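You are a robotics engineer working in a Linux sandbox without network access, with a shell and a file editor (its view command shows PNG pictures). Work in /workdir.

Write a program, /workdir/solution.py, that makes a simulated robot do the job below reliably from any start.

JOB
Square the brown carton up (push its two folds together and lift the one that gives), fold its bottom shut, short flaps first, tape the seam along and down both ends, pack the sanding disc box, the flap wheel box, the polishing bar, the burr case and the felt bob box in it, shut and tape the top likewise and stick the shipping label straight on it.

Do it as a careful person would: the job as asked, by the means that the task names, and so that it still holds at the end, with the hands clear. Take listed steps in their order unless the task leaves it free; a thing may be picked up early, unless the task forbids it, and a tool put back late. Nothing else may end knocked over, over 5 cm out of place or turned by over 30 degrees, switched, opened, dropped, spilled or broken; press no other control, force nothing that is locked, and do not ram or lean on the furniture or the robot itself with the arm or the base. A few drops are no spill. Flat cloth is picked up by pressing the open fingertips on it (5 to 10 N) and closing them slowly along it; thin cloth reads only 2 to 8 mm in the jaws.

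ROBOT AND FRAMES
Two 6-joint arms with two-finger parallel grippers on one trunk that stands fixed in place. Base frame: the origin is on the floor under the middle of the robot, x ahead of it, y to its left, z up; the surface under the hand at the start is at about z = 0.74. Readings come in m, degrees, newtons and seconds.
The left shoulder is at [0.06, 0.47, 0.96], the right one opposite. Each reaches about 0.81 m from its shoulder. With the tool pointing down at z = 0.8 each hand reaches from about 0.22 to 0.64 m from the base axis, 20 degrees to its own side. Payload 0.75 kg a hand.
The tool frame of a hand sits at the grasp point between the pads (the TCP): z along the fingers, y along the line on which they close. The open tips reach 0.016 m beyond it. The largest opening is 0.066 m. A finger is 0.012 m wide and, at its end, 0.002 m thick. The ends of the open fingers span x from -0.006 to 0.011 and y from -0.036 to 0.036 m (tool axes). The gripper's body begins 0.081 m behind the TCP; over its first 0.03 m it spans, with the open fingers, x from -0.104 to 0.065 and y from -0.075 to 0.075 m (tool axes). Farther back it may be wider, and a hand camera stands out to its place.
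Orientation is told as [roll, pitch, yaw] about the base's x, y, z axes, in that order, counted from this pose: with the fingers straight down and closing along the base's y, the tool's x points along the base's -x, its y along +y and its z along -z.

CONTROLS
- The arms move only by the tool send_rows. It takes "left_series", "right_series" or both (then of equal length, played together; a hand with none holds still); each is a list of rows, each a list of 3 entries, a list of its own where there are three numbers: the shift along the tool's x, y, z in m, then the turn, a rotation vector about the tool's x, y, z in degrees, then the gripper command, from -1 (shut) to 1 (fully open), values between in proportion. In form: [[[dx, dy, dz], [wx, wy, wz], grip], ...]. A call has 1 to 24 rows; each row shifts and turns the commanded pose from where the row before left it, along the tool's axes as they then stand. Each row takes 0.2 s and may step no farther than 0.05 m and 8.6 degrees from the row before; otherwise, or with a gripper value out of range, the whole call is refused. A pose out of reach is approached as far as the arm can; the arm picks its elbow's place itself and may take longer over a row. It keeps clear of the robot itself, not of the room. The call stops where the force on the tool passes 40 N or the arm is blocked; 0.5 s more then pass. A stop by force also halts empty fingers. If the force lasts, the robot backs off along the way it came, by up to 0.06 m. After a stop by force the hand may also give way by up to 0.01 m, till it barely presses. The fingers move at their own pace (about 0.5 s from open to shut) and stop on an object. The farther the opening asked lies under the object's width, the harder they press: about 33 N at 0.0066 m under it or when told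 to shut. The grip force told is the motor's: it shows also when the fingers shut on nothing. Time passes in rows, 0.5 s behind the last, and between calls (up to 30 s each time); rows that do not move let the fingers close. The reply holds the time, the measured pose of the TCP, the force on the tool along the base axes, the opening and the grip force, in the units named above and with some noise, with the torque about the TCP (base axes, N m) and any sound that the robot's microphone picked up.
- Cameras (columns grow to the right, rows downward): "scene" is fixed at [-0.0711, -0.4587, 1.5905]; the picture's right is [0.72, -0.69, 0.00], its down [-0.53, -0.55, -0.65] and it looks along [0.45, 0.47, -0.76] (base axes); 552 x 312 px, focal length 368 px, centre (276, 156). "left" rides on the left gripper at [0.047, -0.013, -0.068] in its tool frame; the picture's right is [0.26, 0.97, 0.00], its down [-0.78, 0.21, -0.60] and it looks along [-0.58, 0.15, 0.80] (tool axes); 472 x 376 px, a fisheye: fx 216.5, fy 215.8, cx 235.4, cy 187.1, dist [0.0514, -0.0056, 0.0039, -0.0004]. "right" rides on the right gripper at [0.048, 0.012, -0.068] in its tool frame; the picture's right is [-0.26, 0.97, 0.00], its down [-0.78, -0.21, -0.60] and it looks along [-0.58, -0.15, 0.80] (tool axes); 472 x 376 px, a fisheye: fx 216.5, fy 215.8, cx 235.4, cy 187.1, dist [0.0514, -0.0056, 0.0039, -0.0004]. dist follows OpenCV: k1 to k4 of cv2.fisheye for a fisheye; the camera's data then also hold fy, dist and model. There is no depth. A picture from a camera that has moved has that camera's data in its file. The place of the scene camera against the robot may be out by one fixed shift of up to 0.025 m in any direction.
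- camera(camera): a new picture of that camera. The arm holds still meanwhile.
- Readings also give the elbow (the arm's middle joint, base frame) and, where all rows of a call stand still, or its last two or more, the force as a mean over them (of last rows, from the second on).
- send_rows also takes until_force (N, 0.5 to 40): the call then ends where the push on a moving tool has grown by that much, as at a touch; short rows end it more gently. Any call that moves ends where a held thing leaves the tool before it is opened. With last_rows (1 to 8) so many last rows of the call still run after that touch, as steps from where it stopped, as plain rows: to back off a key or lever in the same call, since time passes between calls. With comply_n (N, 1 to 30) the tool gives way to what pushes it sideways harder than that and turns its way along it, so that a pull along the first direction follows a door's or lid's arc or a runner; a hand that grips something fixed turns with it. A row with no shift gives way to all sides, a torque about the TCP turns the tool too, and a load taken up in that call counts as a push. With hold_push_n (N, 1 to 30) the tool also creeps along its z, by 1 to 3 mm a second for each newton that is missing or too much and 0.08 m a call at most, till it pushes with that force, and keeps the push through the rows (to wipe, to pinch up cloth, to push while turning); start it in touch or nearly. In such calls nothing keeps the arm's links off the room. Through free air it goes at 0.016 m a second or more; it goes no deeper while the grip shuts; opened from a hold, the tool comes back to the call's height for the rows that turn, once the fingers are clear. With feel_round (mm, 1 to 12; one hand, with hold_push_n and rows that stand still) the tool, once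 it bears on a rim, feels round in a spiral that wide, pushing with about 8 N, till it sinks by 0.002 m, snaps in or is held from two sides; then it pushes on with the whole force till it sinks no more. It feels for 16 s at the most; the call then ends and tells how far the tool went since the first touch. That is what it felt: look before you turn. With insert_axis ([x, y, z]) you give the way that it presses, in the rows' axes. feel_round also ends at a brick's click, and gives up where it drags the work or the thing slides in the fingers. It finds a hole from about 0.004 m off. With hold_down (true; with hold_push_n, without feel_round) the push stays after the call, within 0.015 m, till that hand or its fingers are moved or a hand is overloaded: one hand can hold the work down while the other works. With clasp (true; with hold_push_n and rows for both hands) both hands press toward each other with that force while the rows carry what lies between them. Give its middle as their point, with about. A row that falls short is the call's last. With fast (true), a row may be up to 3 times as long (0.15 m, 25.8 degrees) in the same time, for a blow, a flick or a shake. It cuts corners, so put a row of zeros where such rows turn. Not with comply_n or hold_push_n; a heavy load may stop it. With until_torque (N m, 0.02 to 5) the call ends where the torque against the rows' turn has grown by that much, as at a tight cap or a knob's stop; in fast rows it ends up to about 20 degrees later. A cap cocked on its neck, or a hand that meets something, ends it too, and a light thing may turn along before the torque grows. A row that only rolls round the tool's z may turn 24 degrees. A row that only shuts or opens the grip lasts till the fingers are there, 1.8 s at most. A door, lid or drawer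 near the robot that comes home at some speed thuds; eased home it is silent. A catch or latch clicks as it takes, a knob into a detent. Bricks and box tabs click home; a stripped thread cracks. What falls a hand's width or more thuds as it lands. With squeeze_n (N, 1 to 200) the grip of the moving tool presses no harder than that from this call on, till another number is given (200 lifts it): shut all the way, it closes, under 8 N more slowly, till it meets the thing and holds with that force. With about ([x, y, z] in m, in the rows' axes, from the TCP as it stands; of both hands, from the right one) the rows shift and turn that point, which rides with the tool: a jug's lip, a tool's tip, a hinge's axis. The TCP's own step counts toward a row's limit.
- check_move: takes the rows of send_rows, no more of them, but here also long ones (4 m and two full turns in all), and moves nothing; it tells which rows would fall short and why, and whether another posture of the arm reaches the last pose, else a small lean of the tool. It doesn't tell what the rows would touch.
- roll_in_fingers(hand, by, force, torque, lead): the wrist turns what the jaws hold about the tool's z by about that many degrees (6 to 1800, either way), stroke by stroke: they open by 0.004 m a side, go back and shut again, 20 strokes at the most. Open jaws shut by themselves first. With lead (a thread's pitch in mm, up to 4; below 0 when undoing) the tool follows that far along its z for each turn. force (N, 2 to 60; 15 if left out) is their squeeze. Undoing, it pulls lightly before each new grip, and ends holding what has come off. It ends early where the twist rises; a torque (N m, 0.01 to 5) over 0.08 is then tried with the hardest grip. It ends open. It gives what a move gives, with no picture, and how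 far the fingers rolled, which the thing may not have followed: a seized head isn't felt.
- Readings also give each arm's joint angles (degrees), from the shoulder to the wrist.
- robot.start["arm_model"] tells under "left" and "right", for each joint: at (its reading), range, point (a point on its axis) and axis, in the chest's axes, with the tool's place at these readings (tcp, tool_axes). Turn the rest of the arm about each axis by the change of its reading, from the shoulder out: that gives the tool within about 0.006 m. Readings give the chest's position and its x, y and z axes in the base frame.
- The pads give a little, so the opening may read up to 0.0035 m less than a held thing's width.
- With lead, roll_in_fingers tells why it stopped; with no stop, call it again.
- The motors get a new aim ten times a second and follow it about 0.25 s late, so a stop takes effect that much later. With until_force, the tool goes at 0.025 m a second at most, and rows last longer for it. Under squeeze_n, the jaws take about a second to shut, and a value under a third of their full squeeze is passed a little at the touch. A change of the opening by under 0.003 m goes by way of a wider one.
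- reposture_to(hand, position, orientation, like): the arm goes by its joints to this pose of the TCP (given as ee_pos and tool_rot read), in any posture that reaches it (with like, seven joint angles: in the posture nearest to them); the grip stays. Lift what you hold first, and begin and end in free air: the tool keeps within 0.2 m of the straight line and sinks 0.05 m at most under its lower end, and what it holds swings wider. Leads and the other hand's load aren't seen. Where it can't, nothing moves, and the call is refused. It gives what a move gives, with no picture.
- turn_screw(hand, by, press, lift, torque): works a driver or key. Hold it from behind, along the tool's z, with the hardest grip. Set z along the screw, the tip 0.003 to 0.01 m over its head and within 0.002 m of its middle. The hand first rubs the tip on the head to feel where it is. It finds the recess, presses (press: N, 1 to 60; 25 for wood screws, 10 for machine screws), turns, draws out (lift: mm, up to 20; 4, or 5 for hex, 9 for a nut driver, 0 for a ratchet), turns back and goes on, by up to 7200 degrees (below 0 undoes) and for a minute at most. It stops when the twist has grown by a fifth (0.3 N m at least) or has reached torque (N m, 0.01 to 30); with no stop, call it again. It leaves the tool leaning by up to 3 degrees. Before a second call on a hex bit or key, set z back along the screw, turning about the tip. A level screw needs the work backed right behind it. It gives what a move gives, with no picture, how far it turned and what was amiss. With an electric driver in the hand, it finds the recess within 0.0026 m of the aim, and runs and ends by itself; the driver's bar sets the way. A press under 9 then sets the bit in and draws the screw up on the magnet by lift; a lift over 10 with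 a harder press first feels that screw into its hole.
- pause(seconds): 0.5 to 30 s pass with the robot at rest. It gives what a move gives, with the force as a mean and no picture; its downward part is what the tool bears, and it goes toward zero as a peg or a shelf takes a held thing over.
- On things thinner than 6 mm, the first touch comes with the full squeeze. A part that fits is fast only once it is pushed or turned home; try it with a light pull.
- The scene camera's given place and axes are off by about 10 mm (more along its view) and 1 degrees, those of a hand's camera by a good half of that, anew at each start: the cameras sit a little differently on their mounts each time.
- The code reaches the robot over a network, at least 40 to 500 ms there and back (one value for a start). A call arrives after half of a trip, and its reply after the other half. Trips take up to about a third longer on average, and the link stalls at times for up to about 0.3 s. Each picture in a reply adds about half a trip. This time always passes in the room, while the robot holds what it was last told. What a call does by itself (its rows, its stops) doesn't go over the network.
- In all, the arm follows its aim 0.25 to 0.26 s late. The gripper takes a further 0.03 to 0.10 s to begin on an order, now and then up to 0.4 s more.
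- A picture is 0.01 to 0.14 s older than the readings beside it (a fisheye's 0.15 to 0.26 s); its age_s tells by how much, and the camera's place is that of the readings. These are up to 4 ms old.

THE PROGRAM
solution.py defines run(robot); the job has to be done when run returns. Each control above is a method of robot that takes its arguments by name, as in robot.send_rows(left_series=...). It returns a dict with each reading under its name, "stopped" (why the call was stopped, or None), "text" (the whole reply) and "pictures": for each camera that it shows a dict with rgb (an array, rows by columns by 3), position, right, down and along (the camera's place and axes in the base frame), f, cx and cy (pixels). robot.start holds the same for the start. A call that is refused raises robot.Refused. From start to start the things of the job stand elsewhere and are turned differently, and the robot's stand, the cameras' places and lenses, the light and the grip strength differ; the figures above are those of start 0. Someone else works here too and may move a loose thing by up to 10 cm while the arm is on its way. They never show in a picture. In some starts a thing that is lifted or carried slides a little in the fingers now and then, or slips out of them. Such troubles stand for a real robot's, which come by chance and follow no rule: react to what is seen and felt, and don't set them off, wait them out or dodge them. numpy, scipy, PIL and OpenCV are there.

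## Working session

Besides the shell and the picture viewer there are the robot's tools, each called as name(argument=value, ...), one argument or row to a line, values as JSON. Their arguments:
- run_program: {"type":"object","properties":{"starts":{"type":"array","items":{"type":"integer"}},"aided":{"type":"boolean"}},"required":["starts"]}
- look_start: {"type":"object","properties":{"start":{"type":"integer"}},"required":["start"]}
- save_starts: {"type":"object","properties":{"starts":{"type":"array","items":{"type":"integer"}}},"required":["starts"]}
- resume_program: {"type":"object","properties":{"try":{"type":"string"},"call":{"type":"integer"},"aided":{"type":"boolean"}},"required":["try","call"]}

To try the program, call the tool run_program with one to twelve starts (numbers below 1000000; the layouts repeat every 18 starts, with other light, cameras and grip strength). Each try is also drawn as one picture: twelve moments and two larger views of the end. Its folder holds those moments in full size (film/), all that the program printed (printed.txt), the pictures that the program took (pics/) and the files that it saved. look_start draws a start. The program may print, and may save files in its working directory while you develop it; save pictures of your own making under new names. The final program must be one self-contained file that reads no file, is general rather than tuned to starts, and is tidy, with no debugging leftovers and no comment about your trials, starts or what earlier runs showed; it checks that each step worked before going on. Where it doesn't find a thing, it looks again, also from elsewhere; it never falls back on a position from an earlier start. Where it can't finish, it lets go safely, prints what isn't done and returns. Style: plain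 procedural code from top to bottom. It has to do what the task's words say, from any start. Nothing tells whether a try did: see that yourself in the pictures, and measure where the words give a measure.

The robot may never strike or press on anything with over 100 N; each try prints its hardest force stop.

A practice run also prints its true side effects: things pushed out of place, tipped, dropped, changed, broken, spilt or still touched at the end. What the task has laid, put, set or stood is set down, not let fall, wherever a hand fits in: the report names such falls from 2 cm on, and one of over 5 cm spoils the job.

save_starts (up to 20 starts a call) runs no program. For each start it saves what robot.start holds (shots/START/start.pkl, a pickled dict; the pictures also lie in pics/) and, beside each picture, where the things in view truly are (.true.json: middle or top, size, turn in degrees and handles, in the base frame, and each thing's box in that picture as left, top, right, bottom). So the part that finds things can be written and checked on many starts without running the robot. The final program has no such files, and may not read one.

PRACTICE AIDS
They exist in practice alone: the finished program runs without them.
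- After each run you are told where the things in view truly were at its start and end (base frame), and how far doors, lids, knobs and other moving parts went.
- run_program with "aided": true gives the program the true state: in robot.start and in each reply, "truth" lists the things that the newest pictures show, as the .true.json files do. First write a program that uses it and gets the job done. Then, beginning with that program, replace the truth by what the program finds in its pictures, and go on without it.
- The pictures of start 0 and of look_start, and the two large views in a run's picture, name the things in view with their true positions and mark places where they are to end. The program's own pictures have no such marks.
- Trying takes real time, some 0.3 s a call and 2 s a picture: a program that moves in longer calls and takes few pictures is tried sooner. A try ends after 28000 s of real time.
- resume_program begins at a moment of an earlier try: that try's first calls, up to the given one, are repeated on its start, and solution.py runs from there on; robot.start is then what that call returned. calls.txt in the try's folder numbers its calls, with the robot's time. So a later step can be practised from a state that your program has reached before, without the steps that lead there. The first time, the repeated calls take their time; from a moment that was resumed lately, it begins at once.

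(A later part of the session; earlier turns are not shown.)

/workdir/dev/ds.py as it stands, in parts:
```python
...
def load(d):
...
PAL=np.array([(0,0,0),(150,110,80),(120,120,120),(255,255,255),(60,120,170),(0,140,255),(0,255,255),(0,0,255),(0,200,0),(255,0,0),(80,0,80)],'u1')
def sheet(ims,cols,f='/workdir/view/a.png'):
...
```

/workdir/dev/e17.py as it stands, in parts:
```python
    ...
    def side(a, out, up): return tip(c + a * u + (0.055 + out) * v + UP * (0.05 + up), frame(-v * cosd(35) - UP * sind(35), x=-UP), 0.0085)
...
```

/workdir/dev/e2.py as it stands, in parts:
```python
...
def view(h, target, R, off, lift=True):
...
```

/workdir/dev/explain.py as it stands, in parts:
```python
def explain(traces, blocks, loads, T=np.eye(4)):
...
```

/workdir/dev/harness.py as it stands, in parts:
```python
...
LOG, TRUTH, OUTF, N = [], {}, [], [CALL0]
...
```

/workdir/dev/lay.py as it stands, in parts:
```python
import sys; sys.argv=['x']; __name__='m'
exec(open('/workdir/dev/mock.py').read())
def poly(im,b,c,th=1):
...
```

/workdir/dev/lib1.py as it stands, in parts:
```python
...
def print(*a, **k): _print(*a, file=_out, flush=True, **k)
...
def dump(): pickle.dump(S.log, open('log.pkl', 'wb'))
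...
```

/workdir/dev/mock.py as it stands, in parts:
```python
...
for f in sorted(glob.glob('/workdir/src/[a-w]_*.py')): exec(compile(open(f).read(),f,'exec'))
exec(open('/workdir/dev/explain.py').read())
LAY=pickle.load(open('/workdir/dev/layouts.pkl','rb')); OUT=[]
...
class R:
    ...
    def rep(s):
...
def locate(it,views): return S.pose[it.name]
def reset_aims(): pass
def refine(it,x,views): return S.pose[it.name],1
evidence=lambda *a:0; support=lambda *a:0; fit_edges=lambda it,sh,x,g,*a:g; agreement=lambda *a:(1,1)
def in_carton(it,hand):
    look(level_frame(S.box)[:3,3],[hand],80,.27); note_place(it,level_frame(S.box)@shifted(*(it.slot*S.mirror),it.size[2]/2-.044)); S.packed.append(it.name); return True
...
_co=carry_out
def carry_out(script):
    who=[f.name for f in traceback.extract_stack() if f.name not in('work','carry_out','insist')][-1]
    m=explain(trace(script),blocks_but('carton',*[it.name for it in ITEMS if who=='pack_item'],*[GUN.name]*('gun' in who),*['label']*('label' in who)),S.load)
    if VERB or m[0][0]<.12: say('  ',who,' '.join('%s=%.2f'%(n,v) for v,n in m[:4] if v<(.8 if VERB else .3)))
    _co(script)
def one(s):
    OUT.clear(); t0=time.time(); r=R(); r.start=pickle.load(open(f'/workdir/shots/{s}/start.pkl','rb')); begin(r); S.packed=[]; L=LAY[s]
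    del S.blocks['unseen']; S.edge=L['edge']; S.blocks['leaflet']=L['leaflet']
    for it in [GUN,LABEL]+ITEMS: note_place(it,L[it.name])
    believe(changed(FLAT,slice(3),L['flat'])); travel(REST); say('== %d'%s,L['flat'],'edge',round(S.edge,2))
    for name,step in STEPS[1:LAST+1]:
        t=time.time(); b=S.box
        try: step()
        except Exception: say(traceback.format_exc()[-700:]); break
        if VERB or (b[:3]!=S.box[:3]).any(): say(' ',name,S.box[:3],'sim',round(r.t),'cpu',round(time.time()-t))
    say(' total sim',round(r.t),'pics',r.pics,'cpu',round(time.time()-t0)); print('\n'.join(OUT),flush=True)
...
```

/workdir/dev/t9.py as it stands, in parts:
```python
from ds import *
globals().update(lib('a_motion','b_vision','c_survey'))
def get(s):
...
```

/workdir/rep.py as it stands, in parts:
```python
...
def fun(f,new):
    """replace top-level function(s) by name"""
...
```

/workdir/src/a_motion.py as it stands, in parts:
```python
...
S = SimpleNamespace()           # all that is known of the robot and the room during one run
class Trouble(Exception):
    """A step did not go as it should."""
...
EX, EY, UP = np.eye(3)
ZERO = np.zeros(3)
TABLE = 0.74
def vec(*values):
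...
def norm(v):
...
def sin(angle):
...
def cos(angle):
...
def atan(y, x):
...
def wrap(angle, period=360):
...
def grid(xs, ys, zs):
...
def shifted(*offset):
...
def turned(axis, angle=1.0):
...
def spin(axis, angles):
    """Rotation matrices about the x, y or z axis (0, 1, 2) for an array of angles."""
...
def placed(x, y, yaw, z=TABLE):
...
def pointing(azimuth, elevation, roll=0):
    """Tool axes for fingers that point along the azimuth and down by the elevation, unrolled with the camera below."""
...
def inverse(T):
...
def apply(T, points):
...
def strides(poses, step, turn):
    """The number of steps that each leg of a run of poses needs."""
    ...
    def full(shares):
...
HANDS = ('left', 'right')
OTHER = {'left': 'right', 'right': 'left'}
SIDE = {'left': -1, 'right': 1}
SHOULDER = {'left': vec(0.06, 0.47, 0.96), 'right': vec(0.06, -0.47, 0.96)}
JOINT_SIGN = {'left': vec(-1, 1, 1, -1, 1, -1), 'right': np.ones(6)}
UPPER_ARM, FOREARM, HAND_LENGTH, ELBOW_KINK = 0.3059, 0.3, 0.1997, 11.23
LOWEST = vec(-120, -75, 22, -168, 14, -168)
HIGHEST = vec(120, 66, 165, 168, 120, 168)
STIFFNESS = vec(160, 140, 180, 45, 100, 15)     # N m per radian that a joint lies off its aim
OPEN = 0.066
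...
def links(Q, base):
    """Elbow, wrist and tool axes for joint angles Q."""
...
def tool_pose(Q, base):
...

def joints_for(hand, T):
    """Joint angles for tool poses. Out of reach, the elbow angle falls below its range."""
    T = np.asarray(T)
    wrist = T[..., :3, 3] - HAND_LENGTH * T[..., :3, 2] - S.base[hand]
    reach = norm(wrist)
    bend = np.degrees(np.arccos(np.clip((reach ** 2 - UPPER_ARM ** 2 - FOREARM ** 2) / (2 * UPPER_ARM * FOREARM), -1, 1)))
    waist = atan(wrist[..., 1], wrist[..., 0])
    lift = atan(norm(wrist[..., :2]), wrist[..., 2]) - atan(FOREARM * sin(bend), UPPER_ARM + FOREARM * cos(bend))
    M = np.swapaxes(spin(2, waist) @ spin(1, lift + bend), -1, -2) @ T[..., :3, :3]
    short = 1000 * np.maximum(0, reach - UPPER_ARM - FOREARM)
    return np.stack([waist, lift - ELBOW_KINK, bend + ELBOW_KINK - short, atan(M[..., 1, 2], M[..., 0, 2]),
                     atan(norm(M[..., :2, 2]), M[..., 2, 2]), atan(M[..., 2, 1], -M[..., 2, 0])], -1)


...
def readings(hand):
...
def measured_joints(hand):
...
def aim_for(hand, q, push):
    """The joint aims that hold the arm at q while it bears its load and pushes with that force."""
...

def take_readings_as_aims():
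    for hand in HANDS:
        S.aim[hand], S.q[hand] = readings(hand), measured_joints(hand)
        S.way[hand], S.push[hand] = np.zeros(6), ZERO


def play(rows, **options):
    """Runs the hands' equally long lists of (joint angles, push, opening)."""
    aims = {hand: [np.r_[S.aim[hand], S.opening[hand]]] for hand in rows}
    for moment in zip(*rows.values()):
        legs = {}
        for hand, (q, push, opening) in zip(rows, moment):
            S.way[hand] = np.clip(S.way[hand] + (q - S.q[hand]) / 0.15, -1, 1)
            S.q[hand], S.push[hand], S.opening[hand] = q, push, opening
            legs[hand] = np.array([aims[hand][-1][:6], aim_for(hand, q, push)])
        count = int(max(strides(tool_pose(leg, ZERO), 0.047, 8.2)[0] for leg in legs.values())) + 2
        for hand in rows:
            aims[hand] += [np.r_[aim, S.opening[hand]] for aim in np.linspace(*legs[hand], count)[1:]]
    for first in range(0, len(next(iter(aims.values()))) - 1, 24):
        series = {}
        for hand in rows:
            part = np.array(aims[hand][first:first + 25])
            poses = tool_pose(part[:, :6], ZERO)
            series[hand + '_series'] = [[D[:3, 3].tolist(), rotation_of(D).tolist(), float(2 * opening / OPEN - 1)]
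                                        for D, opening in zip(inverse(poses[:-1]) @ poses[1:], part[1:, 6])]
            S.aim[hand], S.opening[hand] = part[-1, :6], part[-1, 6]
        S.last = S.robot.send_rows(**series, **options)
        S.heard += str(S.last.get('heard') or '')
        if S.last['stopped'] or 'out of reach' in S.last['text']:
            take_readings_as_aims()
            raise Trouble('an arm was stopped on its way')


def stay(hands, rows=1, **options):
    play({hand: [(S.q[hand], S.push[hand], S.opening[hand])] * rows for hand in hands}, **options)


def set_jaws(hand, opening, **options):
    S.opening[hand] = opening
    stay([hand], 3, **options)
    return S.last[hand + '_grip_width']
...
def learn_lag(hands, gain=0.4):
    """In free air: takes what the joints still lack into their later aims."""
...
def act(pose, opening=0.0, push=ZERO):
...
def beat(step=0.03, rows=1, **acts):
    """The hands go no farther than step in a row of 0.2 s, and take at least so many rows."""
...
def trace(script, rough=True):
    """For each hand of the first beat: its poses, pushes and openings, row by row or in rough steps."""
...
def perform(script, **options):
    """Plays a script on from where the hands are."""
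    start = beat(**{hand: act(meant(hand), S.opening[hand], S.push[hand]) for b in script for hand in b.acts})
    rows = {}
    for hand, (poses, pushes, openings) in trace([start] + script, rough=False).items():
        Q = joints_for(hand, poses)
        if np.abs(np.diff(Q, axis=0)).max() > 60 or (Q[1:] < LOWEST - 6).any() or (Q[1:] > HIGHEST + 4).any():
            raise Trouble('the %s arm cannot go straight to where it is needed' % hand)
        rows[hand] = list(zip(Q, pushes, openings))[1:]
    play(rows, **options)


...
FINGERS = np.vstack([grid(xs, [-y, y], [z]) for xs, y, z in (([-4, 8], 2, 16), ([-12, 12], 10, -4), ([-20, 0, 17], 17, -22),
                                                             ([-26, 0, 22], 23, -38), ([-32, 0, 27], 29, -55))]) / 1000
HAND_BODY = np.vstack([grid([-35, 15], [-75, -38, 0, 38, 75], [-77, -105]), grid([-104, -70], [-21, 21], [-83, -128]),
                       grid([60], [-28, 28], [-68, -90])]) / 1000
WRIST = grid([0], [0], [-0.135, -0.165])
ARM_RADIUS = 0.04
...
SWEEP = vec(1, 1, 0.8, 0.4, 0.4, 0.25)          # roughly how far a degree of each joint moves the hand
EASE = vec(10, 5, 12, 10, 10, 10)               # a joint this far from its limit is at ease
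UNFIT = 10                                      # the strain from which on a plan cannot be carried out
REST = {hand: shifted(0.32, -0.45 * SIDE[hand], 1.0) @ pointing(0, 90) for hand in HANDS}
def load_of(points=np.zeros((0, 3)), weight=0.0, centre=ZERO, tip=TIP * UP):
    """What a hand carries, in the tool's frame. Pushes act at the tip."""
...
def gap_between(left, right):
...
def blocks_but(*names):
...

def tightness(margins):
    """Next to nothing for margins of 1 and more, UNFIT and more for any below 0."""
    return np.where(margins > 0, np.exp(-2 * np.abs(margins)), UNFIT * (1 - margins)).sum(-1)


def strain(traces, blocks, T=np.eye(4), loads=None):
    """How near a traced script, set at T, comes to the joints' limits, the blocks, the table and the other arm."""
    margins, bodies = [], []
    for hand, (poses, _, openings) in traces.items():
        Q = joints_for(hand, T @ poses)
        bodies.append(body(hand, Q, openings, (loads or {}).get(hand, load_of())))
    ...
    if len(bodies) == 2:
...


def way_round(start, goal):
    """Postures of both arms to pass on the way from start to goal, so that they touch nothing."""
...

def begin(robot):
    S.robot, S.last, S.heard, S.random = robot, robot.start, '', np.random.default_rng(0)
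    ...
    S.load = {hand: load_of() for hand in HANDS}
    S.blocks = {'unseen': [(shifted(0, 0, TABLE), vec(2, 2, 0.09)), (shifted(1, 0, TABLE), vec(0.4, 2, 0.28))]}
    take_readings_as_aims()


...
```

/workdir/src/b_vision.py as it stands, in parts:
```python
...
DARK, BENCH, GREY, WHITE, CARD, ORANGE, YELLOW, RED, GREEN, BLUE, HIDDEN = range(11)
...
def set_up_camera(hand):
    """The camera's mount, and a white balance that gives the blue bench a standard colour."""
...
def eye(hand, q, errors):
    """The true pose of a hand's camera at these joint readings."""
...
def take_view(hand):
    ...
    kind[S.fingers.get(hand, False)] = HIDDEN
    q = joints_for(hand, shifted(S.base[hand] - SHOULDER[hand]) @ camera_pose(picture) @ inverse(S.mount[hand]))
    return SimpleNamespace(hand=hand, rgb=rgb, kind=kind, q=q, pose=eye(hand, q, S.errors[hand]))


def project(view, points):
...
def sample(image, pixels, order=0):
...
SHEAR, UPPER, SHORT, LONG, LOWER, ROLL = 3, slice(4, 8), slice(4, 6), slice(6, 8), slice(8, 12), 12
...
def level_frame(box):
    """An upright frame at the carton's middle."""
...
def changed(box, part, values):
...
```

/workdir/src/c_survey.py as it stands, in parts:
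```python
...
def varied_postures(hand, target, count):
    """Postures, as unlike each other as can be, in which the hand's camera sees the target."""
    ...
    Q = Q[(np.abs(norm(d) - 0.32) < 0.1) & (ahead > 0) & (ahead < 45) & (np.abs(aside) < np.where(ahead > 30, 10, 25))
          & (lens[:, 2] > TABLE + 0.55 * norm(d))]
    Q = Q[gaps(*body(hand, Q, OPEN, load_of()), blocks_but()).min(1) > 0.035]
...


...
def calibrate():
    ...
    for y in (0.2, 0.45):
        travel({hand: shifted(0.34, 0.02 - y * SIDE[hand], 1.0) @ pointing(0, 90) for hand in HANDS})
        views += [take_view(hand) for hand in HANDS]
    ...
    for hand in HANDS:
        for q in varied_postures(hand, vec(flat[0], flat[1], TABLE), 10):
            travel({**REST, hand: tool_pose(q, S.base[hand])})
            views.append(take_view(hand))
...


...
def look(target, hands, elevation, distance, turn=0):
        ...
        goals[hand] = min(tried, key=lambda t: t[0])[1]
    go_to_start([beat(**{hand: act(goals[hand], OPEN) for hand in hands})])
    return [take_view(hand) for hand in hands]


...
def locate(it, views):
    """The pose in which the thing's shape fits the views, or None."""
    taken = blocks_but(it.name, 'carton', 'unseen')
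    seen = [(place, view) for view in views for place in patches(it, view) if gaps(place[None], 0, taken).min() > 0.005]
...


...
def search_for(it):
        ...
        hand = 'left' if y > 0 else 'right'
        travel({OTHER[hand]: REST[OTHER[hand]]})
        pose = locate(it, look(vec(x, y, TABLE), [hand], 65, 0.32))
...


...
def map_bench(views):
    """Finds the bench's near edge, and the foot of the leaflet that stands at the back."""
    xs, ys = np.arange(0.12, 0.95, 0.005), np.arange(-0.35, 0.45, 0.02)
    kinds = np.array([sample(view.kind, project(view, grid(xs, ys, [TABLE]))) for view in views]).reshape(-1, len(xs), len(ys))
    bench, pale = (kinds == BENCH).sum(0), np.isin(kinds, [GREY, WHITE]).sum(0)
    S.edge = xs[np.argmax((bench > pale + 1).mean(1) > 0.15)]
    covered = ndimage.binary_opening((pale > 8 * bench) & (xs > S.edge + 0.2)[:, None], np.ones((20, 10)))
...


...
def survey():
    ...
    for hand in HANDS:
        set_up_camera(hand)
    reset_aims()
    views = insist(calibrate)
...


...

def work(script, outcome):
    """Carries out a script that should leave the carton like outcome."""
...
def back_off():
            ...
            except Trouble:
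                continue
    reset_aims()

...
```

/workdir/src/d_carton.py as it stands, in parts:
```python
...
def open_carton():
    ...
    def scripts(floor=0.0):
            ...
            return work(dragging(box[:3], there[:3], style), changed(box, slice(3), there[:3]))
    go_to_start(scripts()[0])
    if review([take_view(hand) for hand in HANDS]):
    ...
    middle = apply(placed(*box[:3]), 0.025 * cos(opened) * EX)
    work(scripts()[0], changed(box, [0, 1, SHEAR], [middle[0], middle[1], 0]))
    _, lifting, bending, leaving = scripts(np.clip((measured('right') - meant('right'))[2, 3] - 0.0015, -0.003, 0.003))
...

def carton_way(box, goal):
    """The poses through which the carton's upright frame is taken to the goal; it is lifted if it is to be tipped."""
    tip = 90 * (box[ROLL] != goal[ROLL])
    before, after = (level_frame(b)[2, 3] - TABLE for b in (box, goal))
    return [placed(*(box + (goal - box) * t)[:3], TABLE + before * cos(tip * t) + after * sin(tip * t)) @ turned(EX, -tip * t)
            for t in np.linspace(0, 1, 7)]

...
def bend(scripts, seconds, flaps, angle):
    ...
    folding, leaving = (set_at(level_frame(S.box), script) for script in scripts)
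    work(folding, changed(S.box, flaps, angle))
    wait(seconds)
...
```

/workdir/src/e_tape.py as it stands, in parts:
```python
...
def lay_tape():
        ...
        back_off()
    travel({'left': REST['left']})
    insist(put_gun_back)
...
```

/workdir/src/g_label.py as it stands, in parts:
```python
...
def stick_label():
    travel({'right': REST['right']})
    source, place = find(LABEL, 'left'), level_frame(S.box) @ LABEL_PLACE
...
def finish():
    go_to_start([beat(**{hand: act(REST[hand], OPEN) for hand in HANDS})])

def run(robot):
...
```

```bash
cd /workdir && python - <<'EOF'
from rep import *
rep('a_motion','''LOWEST = vec(-120, -75, 22, -168, 14, -168)
HIGHEST = vec(120, 66, 165, 168, 120, 168)
''','''LOWEST = vec(-120, -60, 22, -168, -100, -168)
HIGHEST = vec(120, 66, 165, 168, 108, 168)
EASE = vec(10, 5, 12, 10, 10, 10)               # a joint this far from its limit is at ease
STRAIGHT = 9                                    # a wrist that is bent less than this cannot follow a line
''','''EASE = vec(10, 5, 12, 10, 10, 10)               # a joint this far from its limit is at ease
UNFIT''','UNFIT',
'''def joints_for(hand, T):
    """Joint angles for tool poses. Out of reach, the elbow angle falls below its range."""''','''def joints_for(hand, T, wrist_side=1):
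    """Joint angles for tool poses, with the wrist bent to that side. Out of reach, the elbow falls below its range."""''',
'''    return np.stack([waist, lift - ELBOW_KINK, bend + ELBOW_KINK - short, atan(M[..., 1, 2], M[..., 0, 2]),
                     atan(norm(M[..., :2, 2]), M[..., 2, 2]), atan(M[..., 2, 1], -M[..., 2, 0])], -1)
''','''    N = M * wrist_side
    return np.stack([waist, lift - ELBOW_KINK, bend + ELBOW_KINK - short, atan(N[..., 1, 2], N[..., 0, 2]),
                     wrist_side * atan(norm(M[..., :2, 2]), M[..., 2, 2]), atan(N[..., 2, 1], -N[..., 2, 0])], -1)


def joint_margins(Q):
    """How far a run of postures keeps from the limits, from a straight wrist and from jumps; 1 is ample."""
    return np.r_[np.minimum(Q - LOWEST, HIGHEST - Q).min(0) / EASE, (np.abs(Q[:, 4]).min() - STRAIGHT) / 10,
                 max(-1, (80 - np.abs(np.diff(Q, axis=0)).max(initial=0)) / 25)]


def tightness(margins):
    """Next to nothing for margins of 1 and more, UNFIT and more for any below 0."""
    return np.where(margins > 0, np.exp(-2 * np.abs(margins)), UNFIT * (1 - margins)).sum(-1)


def postures(hand, poses):
    """The easier of the two runs of postures that give these tool poses."""
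    Q = joints_for(hand, poses)
    flipped = np.column_stack([Q[:, :3], wrap(Q[:, 3:] * [1, -1, 1] + [180, 0, 180])])
    return min(Q, flipped, key=lambda run: tightness(joint_margins(run)) + np.abs(run[0] - S.q[hand]).max() / 1000)
''',
'''        Q = joints_for(hand, poses)
        if np.abs(np.diff''','''        Q = joints_for(hand, poses, np.sign(S.q[hand][4]))
        if np.abs(np.diff''',
'''def tightness(margins):
    """Next to nothing for margins of 1 and more, UNFIT and more for any below 0."""
    return np.where(margins > 0, np.exp(-2 * np.abs(margins)), UNFIT * (1 - margins)).sum(-1)


def strain''','def strain',
'''(shifted(1, 0, TABLE), vec(0.4, 2, 0.28))]}''','''(shifted(1, 0, TABLE), vec(0.4, 2, 0.28))],
                'wall': [wall_at(0.58)]}''','''def begin(robot):''','''def wall_at(y):
    return shifted(0, y + 1, 0), vec(2, 1, 3)


def begin(robot):''')
import re
s=open('src/a_motion.py').read(); s=s[:s.index('\n\n\ndef reset_aims')]+'\n'; open('src/a_motion.py','w').write(s)
fun('a_motion','''def take_readings_as_aims():
    for hand in HANDS:
        S.aim[hand], S.q[hand] = readings(hand), measured_joints(hand)
        S.way[hand], S.push[hand] = np.zeros(6), ZERO


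def reposture(hand, q):
    """In free air: goes to a posture close by. This also sets the commanded pose, from which the rows count."""
    aim = aim_for(hand, q, ZERO)
    T = tool_pose(aim, SHOULDER[hand])
    angles = Rotation.from_matrix((T @ turned(EY, 180))[:3, :3]).as_euler('xyz', degrees=True)
    try:
        S.last = S.robot.reposture_to(hand=hand, position=T[:3, 3].tolist(), orientation=angles.tolist(),
                                      like=np.insert(aim * JOINT_SIGN[hand], 2, 0).tolist())
    except S.robot.Refused:
        return False
    S.aim[hand], S.q[hand] = aim, q
    if S.last['stopped'] or np.abs(readings(hand) - aim).max() > 15:
        take_readings_as_aims()
        return False
    return True


def go_to_start(script):
    """Brings the hands round all obstacles to the first beat, in postures that suit the whole script."""
    for hand, a in script[0].acts.items():
        S.opening[hand] = a.opening
    travel({hand: postures(hand, poses)[0] for hand, (poses, _, _) in trace(script).items()})


def go_open(poses):
    go_to_start([beat(**{hand: act(T, OPEN) for hand, T in poses.items()})])


def rest(*hands):
    go_open({hand: REST[hand] for hand in hands})


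def carry_out(script, later=()):
    """Plays a script that later beats may follow. Its second beat is still in free air, and serves to correct the aims."""
    go_to_start([*script, *later])
    perform(script[1:2])
    learn_lag(script[1].acts, 0.7)
    if script[2:]:
        perform(script[2:])


def body(hand, Q, opening, load):
    """Points on the fingers, the hand and its load, and balls along the arm, with their radii."""
    elbow, wrist, R = links(Q, S.base[hand])
    tool = np.vstack([FINGERS, HAND_BODY, load.points, WRIST]) + HAND_LENGTH * UP
    kink = S.base[hand] + 0.3 * (spin(2, Q[:, 0]) @ spin(1, Q[:, 1]))[..., 2]
    arm = wrist[:, None] + (elbow - wrist)[:, None] * np.arange(7)[:, None] / 6
    centres = np.concatenate([wrist[:, None] + tool @ R.transpose(0, 2, 1), arm, kink[:, None]], axis=1)
    centres[:, :len(FINGERS)] += np.sign(FINGERS[:, 1:2]) * (R[:, :, 1].T * opening / 2).T[:, None]
    return centres, np.repeat([0, ARM_RADIUS], [len(tool) - 2, 10])


def gaps(centres, radii, blocks):
    """For each set of balls and each block (pose, half sizes): the gap between them, or a lower bound if it is wide."""
    points, out = centres.reshape(-1, 3).T.copy(), np.full((len(centres), len(blocks)), 0.04)
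    low, high = points.min(1) - 0.08, points.max(1) + 0.08
    for k, (T, half) in enumerate(blocks):
        if (np.abs(np.clip(T[:3, 3], low, high) - T[:3, 3]) <= np.abs(T[:3, :3]) @ half).all():
            d = np.abs(T[:3, :3].T @ (points - T[:3, 3:])) - half[:, None]
            distance = np.sqrt(np.square(np.maximum(d, 0)).sum(0)) + np.minimum(d.max(0), 0)
            out[:, k] = (distance.reshape(len(centres), -1) - radii).min(1)
    return out


def strain(traces, blocks, T=np.eye(4), loads=None):
    """How near a traced script, set at T, comes to the joints' limits, the blocks, the table and the other arm."""
    margins, bodies = [], []
    for hand, (poses, _, openings) in traces.items():
        Q = postures(hand, T @ poses)
        bodies.append(body(hand, Q, openings, (loads or {}).get(hand, load_of())))
        lowest = bodies[-1][0][:, len(FINGERS):len(FINGERS) + len(HAND_BODY), 2].min()
        margins += [*joint_margins(Q), (lowest - TABLE - 0.003) / 0.006, *((gaps(*bodies[-1], blocks).min(0) - 0.002) / 0.012)]
    if len(bodies) == 2:
        margins.append(gap_between(*bodies).min() / 0.012)
    return tightness(np.array(margins))


def travel(goals):
    """Takes arms through free air to a posture each, easing off at the start and the end."""
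    goals = {hand: q for hand, q in goals.items() if np.abs(q - S.q[hand]).max() > 0.3}
    if not goals:
        return stay(HANDS, 2)
    start = np.array([S.q[hand] for hand in HANDS])
    way, times = np.array(way_round(start, np.array([goals.get(hand, S.q[hand]) for hand in HANDS]))), [0]
    for a, b in zip(way, way[1:]):
        poses = tool_pose(np.linspace(a, b, 11), ZERO)
        rows = max(np.abs(b - a).max() / 12, *(10 * strides(poses[:, i], 0.044, 7.6).max() for i in (0, 1)))
        times.append(times[-1] + 0.01 + rows * (1 + max(S.load[hand].weight for hand in goals) / 8))
    pace = np.r_[0, np.convolve(np.ones(math.ceil(times[-1])), [1, 2, 2, 1, 0]).cumsum()]
    path = interp1d(np.divide(times, times[-1]), way, axis=0)(pace / pace[-1])
    sides = np.where(path[..., 4] < 0, -1, 1)
    path[1:-2, :, 4] = (sides * np.maximum(np.abs(path[..., 4]), 7))[1:-2]
    for part in np.split(path, np.flatnonzero(np.diff(sides, axis=0).any(1)) + 1):
        for i, hand in enumerate(HANDS):
            if part[0, i, 4] * S.q[hand][4] < 0 and not reposture(hand, part[0, i]):
                raise Trouble('the %s wrist does not bend the other way' % hand)
        play({hand: [(q, ZERO, S.opening[hand]) for q in part[:, i]] for i, hand in enumerate(HANDS) if hand in goals})
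    learn_lag(goals)''')
rep('b_vision','''@ inverse(S.mount[hand]))''','''@ inverse(S.mount[hand]),
                   np.sign(S.q[hand][4]))''')
rep('c_survey','''        travel({hand: shifted(0.34, 0.02 - y * SIDE[hand], 1.0) @ pointing(0, 90) for hand in HANDS})''','''        go_open({hand: shifted(0.34, -y * SIDE[hand], 1.0) @ pointing(0, 90) for hand in HANDS})''',
'''        for q in varied_postures(hand, vec(flat[0], flat[1], TABLE), 10):
            travel({**REST, hand: tool_pose(q, S.base[hand])})''','''        rest(OTHER[hand])
        for q in varied_postures(hand, vec(flat[0], flat[1], TABLE), 11):
            travel({hand: q})''',
'''& (lens[:, 2] > TABLE + 0.55 * norm(d))]''','''& (lens[:, 2] > TABLE + 0.55 * norm(d)) & (np.abs(Q[:, 4]) > 15)]''',
'''    go_to_start([beat(**{hand: act(goals[hand], OPEN) for hand in hands})])''','''    go_open({hand: goals[hand] for hand in hands})''',
'''        travel({OTHER[hand]: REST[OTHER[hand]]})''','''        rest(OTHER[hand])''',
'''        set_up_camera(hand)
    reset_aims()''','''        set_up_camera(hand)
        reposture(hand, S.q[hand])''','''                continue
    reset_aims()''','''                continue
        reposture(hand, S.q[hand])''',
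'''    """Finds the bench's near edge, and the foot of the leaflet that stands at the back."""
    xs, ys = np.arange(0.12, 0.95, 0.005), np.arange(-0.35, 0.45, 0.02)
    kinds = np.array([sample(view.kind, project(view, grid(xs, ys, [TABLE]))) for view in views]).reshape(-1, len(xs), len(ys))
    bench, pale = (kinds == BENCH).sum(0), np.isin(kinds, [GREY, WHITE]).sum(0)
''','''    """Finds the bench's near edge, the wall at its left end and the foot of the leaflet that stands at the back."""
    def votes(xs, ys):
        kinds = np.array([sample(view.kind, project(view, grid(xs, ys, [TABLE]))) for view in views]).reshape(-1, len(xs), len(ys))
        return (kinds == BENCH).sum(0), np.isin(kinds, [GREY, WHITE]).sum(0)

    ys = np.arange(0.57, 0.8, 0.005)
    bench, pale = votes(np.arange(0.33, 0.7, 0.02), ys)
    S.blocks['wall'] = [wall_at(ys[np.argmax((bench - 2 * pale).sum(0).cumsum())] - 0.003)]
    xs, ys = np.arange(0.12, 0.95, 0.005), np.arange(-0.35, 0.45, 0.02)
    bench, pale = votes(xs, ys)
''',"blocks_but(it.name, 'carton', 'unseen')","blocks_but(it.name, 'carton', 'unseen', 'wall')",
'''def work(script, outcome):''','''def work(script, outcome, later=()):''','''        carry_out(script)
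    finally''','''        carry_out(script, later)
    finally''')
rep('e_tape',"travel({'left': REST['left']})","rest('left')")
rep('f_pack',"travel({OTHER[hand]: REST[OTHER[hand]]})","rest(OTHER[hand])")
rep('g_label',"travel({'right': REST['right']})","rest('right')","go_to_start([beat(**{hand: act(REST[hand], OPEN) for hand in HANDS})])","rest(*HANDS)")
rep('d_carton',"    go_to_start(scripts()[0])","    go_to_start(sum(scripts(), []))","[middle[0], middle[1], 0]))","[middle[0], middle[1], 0]), sum(scripts()[1:], []))",
"work(folding, changed(S.box, flaps, angle))","work(folding, changed(S.box, flaps, angle), leaving)")
fun('d_carton','''def carton_way(box, goal):
    """The poses through which the carton's upright frame is taken to the goal: first along the bench, then over."""
    before, after = (level_frame(b)[2, 3] - TABLE for b in (box, goal))
    way = [placed(*(box + (goal - box) * t)[:3], TABLE + before) for t in np.linspace(0, 1, 2 + int(abs(goal[2] - box[2]) / 10))]
    return way + [placed(*goal[:3], TABLE + before * cos(tip) + after * sin(tip)) @ turned(EX, -tip)
                  for tip in range(15, 91, 15) if box[ROLL] != goal[ROLL]]''')
rep('dev/mock.py',"travel(REST)","S.blocks['wall']=[wall_at(L.get('wall',.62))]; rest(*HANDS)","def reset_aims(): pass","def reposture(h,q): S.q[h]=q; S.aim[h]=aim_for(h,q,ZERO); S.robot.t+=2; return True")
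rep('dev/explain.py',"joints_for(hand, T @ poses)","postures(hand, T @ poses)","        G = ","        out.append(((np.abs(Q[:, 4]).min() - STRAIGHT) / 10, '%s.straight@%d/%d' % (h, np.abs(Q[:, 4]).argmin(), n)))\n        G = ")
EOF
ls /tmp/sv*.pkl | wc -l; cd dev; cat > t13.py <<'EOF'
from t9 import *
LAY=pickle.load(open('layouts.pkl','rb')); ims=[]
for s in range(12):
    d=get(s); S.blocks={}; map_bench(d['V']); w=S.blocks['wall'][0][0][1,3]-1; LAY[s]['wall']=w; print(s,round(w,3),LAY[s]['leaflet'][0][0][1,3].round(2))
    v=[v for v in d['V'] if v.hand=='left'][0]; im=np.clip(v.rgb,0,255).astype('u1')[...,::-1].copy(); k=PAL[v.kind]
    for p in project(v,grid(np.arange(.2,.8,.03),[w],[TABLE])): cv2.circle(im,tuple(map(int,p)),2,(0,0,255),-1)
    if s%2: ims+=[cv2.resize(i,None,fx=.66,fy=.66) for i in (im,k)]
for s in range(12,18): LAY[s]['wall']=LAY[s]['leaflet'][0][0][1,3]+.63
pickle.dump(LAY,open('layouts.pkl','wb')); sheet(ims,4)
EOF
python t13.py
```

```text
12
0 0.622 0.05
1 0.612 0.01
2 0.622 0.03
3 0.617 -0.01
4 0.667 0.05
5 0.672 -0.01
6 0.622 -0.04
7 0.617 -0.01
8 0.617 0.04
9 0.712 0.09
10 0.617 0.01
11 0.622 0.03
```

View /workdir/view/a.png

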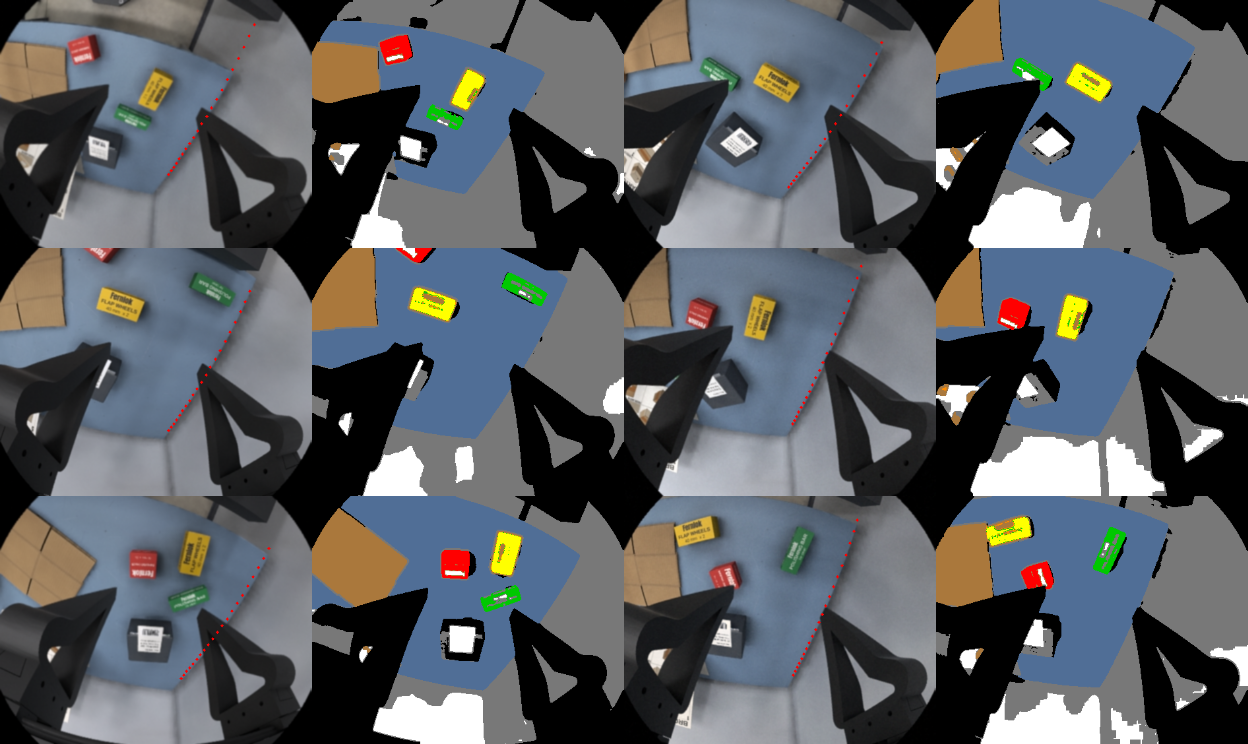

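```bash
cd /workdir && cat > dev/map.py <<'EOF'
import sys; ARG=sys.argv[1:]; sys.argv=['x']; __name__='m'
exec(open('/workdir/dev/mock.py').read())
r=R(); r.start=pickle.load(open('/workdir/shots/0/start.pkl','rb')); begin(r); del S.blocks['unseen']; S.blocks['wall']=[wall_at(.615)]
def show(name,jobs,z,yaws,at=None):
    print(name,'z',z,'(rows x .50..0.32, cols y .12..-.09)'); print('     '+''.join('%-10d'%y for y in yaws))
    for x in np.arange(.5,.31,-.03):
        print('%.2f '%x+'  '.join(''.join('.' if c>=10 else '%d'%c for c in [min(strain(t,blocks_but(),placed(x,y,yaw,TABLE+z),l) for t,l in jobs) for y in np.arange(.12,-.1,-.03)]) for yaw in yaws))
    for a in at or []:
        print(a,' '.join('%s=%.2f'%(n,v) for v,n in explain(jobs[0][0],blocks_but(),jobs[0][1],placed(*a,TABLE+z))[:5] if v<.8))
HI,LO=.1238,.052
for a in ARG: exec(a)
EOF
python dev/map.py "Y=(-120,-105,-90,-75,-60,-45,-30,-15,0)" "for z in (HI,LO): show('short',[job(short_folding()[0])],z,Y,[(.4,0,-90)]); show('long',[job(long_folding()[0])],z,Y,[(.4,0,-90)]); show('tape',[job(taping(gun_hold()),right=gun_load(gun_hold()))],z,Y,[(.35,0,-30),(.4,-.02,-30)])" "show('spread',[job(spreading()[0])],LO,Y,[(.4,0,-90)])"
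```

```text
short z 0.1238 (rows x .50..0.32, cols y .12..-.09)
     -120      -105      -90       -75       -60       -45       -30       -15       0         
0.50 ........  000000..  00000000  ...00000  ........  ........  ........  ........  ........
0.47 ........  00000000  00000000  .0000000  ........  ........  ........  ........  ........
0.44 ...100..  00000000  00000000  00000000  ...001..  ........  ........  ........  ........
0.41 .....001  00000000  00000000  00000000  .100....  ........  ........  ........  ........
0.38 .....100  00000000  00000000  00000000  0001....  ........  ........  ........  ........
0.35 .......1  00000000  00000000  00000000  01......  ....11..  ........  ........  ........
0.32 ........  00000000  00000000  00000000  2.......  ...00000  ........  ........  ........
(0.4, 0, -90) 
long z 0.1238 (rows x .50..0.32, cols y .12..-.09)
     -120      -105      -90       -75       -60       -45       -30       -15       0         
0.50 ........  ........  ........  ........  ........  1.......  ........  ........  .1......
0.47 ........  ........  ........  1.......  01......  00......  ........  ........  .00.....
0.44 ........  ........  ........  00......  000.....  001.....  ........  ........  0000....
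0.41 ........  ........  ........  000.....  0001....  01......  ........  ........  00000...
0.38 ........  ........  .00.....  0000....  0000....  1.......  ........  ....1...  ..0001..
0.35 ........  ........  .0001...  00000...  00000...  ........  ........  ...100..  ...000..
0.32 ........  ........  .0000...  00000...  000001..  ........  ........  ...1001.  ...0001.
(0.4, 0, -90) l.q3(-26)@21/29=-4.08 l.q5(111)@13/29=-0.33 l.q2(67)@21/29=-0.23
tape z 0.1238 (rows x .50..0.32, cols y .12..-.09)
     -120      -105      -90       -75       -60       -45       -30       -15       0         
0.50 ........  ........  ........  ........  ........  ........  ........  ........  ........
0.47 ........  ........  ........  ........  ........  ........  ........  ........  ........
0.44 ........  ........  ........  ........  ........  ........  ........  ........  ........
0.41 ........  ........  ........  ........  ........  ........  ......10  ........  ........
0.38 ........  ........  ........  ........  ........  ........  ........  ........  ........
0.35 ........  ........  ........  ........  ........  .......1  ........  ........  ........
0.32 ........  ........  ........  ........  ........  .......1  ........  ........  ........
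(0.35, 0, -30) l.jump@13/36=-0.88
(0.4, -0.02, -30) r.q3(14)@0/36=-0.58 l.jump@13/36=-0.19
short z 0.052 (rows x .50..0.32, cols y .12..-.09)
     -120      -105      -90       -75       -60       -45       -30       -15       0         
0.50 ........  0000000.  00000000  ..000000  ........  ........  ........  ........  ........
0.47 ..2.....  00000000  00000000  .0000000  ......2.  ........  ........  ........  ........
0.44 ....10..  00000000  00000000  00000000  ...01...  ........  ........  ........  ........
0.41 .....101  00000000  00000000  00000000  .101....  ........  ........  ........  ........
0.38 .......1  00000000  00000000  00000000  11......  ........  ........  ........  ........
0.35 ........  00000000  00000000  00000000  ........  ...10000  ........  ........  ........
0.32 ........  00000000  00000000  00000000  ........  .2100000  ........  ........  ........
(0.4, 0, -90) 
long z 0.052 (rows x .50..0.32, cols y .12..-.09)
     -120      -105      -90       -75       -60       -45       -30       -15       0         
0.50 ........  ........  ........  ........  0.......  01......  ........  ........  ..1.....
0.47 ........  ........  ........  01......  001.....  011.....  ........  ........  ...0....
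0.44 ........  ........  ........  000.....  0001....  001.....  ........  ........  ...00...
0.41 ........  ........  ........  0000....  0000....  001.....  ........  ........  ...000..
0.38 ........  ........  ........  ........  00001...  001.....  ........  ........  ...000..
0.35 ........  ........  ........  ........  ........  12......  ........  ......0.  ..10000.
0.32 ........  ........  ........  ........  ........  ........  ........  .....10.  ..10000.
(0.4, 0, -90) l.q3(-16)@21/29=-3.20 l.q2(73)@21/29=-1.50 r.robot@0/29=0.40 l.q5(102)@12/29=0.59
tape z 0.052 (rows x .50..0.32, cols y .12..-.09)
     -120      -105      -90       -75       -60       -45       -30       -15       0         
0.50 ........  ........  ........  ........  ........  ........  ........  ........  ........
0.47 ........  ........  ........  ........  ........  ........  ........  ........  ........
0.44 ........  ........  ........  ........  ........  ........  ........  ........  ........
0.41 ........  ........  ........  ........  ........  ........  ........  ........  ........
0.38 ........  ........  ........  ........  ........  ........  ........  ........  ........
0.35 ........  ........  ........  ........  ........  ........  ........  ........  ........
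0.32 ........  ........  ........  ........  ........  ........  ........  ........  ........
(0.35, 0, -30) l.jump@13/36=-4.33 r.robot@30/36=-0.44 l.straight@13/36=-0.11
(0.4, -0.02, -30) l.jump@13/36=-2.21 l.straight@13/36=-0.27
spread z 0.052 (rows x .50..0.32, cols y .12..-.09)
     -120      -105      -90       -75       -60       -45       -30       -15       0         
0.50 ........  ........  ........  ..1.....  ...00...  ....00..  ........  ........  ........
0.47 ........  ........  .0......  .000....  ..0000..  ...0000.  .....000  ........  ........
0.44 ........  .1......  0001....  00000...  .000000.  ..000000  ...10000  ......10  ........
0.41 ........  000.....  00000...  000000..  00000000  .0000000  ..000000  .....000  ........
0.38 .01.....  0000....  000000..  0000000.  00000000  00000000  .0000000  ...10000  ......00
0.35 0000....  00000...  0000000.  00000000  00000000  00000000  10000000  ..100000  .....000
0.32 00000...  000000..  00000000  00000000  00000000  00000000  00000000  .1000000  ...10000
(0.4, 0, -90) hands@1/6=0.67
```

```bash
cd /workdir && python dev/map.py "Y=(-70,-60,-52,-45,-38,-30,-22,-15,-5)
def only(sc,h): return [beat(b.step,b.rows,**{h:b.acts[h]}) for b in sc if h in b.acts]
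J=[job(only(taping(gun_hold()),'right')[1:],right=gun_load(gun_hold()))]
for z in (HI,LO): show('tape',J,z,Y,[(.35,0,-30),(.4,.0,-30),(.38,.0,-45)])
S.blocks['leaflet']=LAY[16]['leaflet']
for z in (HI,LO): show('tape',J,z,Y,[(.35,0,-30),(.38,.0,-45)])
"
```

```text
tape z 0.1238 (rows x .50..0.32, cols y .12..-.09)
     -70       -60       -52       -45       -38       -30       -22       -15       -5        
0.50 ........  ........  ........  .......0  ........  ........  ........  ........  ........
0.47 ........  ........  ........  .......0  ......00  ........  ........  ........  ........
0.44 ........  ........  ........  .......0  ......00  ......00  ........  ........  ........
0.41 ........  ........  ........  .......0  ......00  ....0000  .......0  ........  ........
0.38 ........  ........  ........  .......0  ......00  ....0000  .....000  .......0  ........
0.35 ........  ........  ........  .......0  ......00  ....0000  ...00000  .....000  ........
0.32 ........  ........  ........  .......0  ......00  ....0000  ...00000  ...11111  ......11
(0.35, 0, -30) 
(0.4, 0.0, -30) 
(0.38, 0.0, -45) r.q3(-61)@14/22=-7.00 r.q2(70)@16/22=-0.81
tape z 0.052 (rows x .50..0.32, cols y .12..-.09)
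     -70       -60       -52       -45       -38       -30       -22       -15       -5        
0.50 ........  ........  ........  .......0  .....000  ........  ........  ........  ........
0.47 ........  ........  ........  .......0  .....000  ......00  ........  ........  ........
0.44 ........  ........  ........  .......0  .....000  ....0000  .......0  ........  ........
0.41 ........  ........  ........  .......0  .....000  ...00000  ....0000  .......0  ........
0.38 ........  ........  ........  .......0  .....000  ...10000  ...00000  .....000  ........
0.35 ........  ........  ........  .......0  .....000  ........  ........  ........  ........
0.32 ........  ........  ........  ........  ........  ........  ........  ........  ........
(0.35, 0, -30) r.robot@19/22=-0.44
(0.4, 0.0, -30) 
(0.38, 0.0, -45) r.q3(-48)@14/22=-5.86 r.q2(76)@16/22=-2.05
tape z 0.1238 (rows x .50..0.32, cols y .12..-.09)
     -70       -60       -52       -45       -38       -30       -22       -15       -5        
0.50 ........  ........  ........  ........  ........  ........  ........  ........  ........
0.47 ........  ........  ........  ........  ........  ........  ........  ........  ........
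0.44 ........  ........  ........  ........  ........  ........  ........  ........  ........
0.41 ........  ........  ........  .......0  ........  ........  ........  ........  ........
0.38 ........  ........  ........  .......0  ........  ........  ........  ........  ........
0.35 ........  ........  ........  .......0  ......00  ....0000  ........  ........  ........
0.32 ........  ........  ........  .......0  ......00  ....0000  ...00000  ...11111  ......11
(0.35, 0, -30) r.leafle@0/22=0.12
(0.38, 0.0, -45) r.q3(-61)@14/22=-7.00 r.q2(70)@16/22=-0.81 r.leafle@0/22=0.80
tape z 0.052 (rows x .50..0.32, cols y .12..-.09)
     -70       -60       -52       -45       -38       -30       -22       -15       -5        
0.50 ........  ........  ........  ........  ........  ........  ........  ........  ........
0.47 ........  ........  ........  ........  ........  ........  ........  ........  ........
0.44 ........  ........  ........  ........  ........  ........  ........  ........  ........
0.41 ........  ........  ........  .......0  ........  ........  ........  ........  ........
0.38 ........  ........  ........  .......0  ........  ........  ........  ........  ........
0.35 ........  ........  ........  .......0  .....000  ........  ........  ........  ........
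0.32 ........  ........  ........  ........  ........  ........  ........  ........  ........
(0.35, 0, -30) r.robot@19/22=-0.44 r.leafle@0/22=0.12
(0.38, 0.0, -45) r.q3(-48)@14/22=-5.86 r.q2(76)@16/22=-2.05 r.leafle@0/22=0.80
```

```bash
cd /workdir/dev && cat > t14.py <<'EOF'
from t9 import *
ims=[]
for s in (5,10):
    d=get(s); S.blocks={}; map_bench(d['V']); F=S.blocks['leaflet'][0][0]@shifted(-.095,0,0)
    print([t for n,t in d['T'].items() if 'leaf' in n or 'card' in n or 'sheet' in n],F[:3,3])
    P=np.vstack([apply(F@turned(EY,25),grid([0],ys,zs)) for ys,zs in (([-.2,.2],np.arange(0,.3,.02)),(np.arange(-.2,.2,.02),[0,.28]))])
    V=sorted(d['V'],key=lambda v:-np.isin(sample(v.kind,project(v,P)),[WHITE,GREY,BENCH]).sum())[:3]
    for v in V:
        im=np.clip(v.rgb,0,255).astype('u1')[...,::-1].copy()
        for p in project(v,P): cv2.circle(im,tuple(map(int,p)),1,(0,0,255),-1)
        ims.append(im)
sheet(ims,3)
EOF
python t14.py
```

```text
[{'name': 'leaflet', 'centre': [0.732, -0.021, 0.873], 'size': [0.42, 0.193, 0.265], 'yaw': -83.0, 'tilt': 0, 'foot_top_z': [0.74, 1.005]}] [ 0.645 -0.02   0.74 ]
[{'name': 'leaflet', 'centre': [0.739, 0.025, 0.873], 'size': [0.42, 0.193, 0.265], 'yaw': -90.0, 'tilt': 0, 'foot_top_z': [0.74, 1.005]}] [0.645 0.01  0.74 ]
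```

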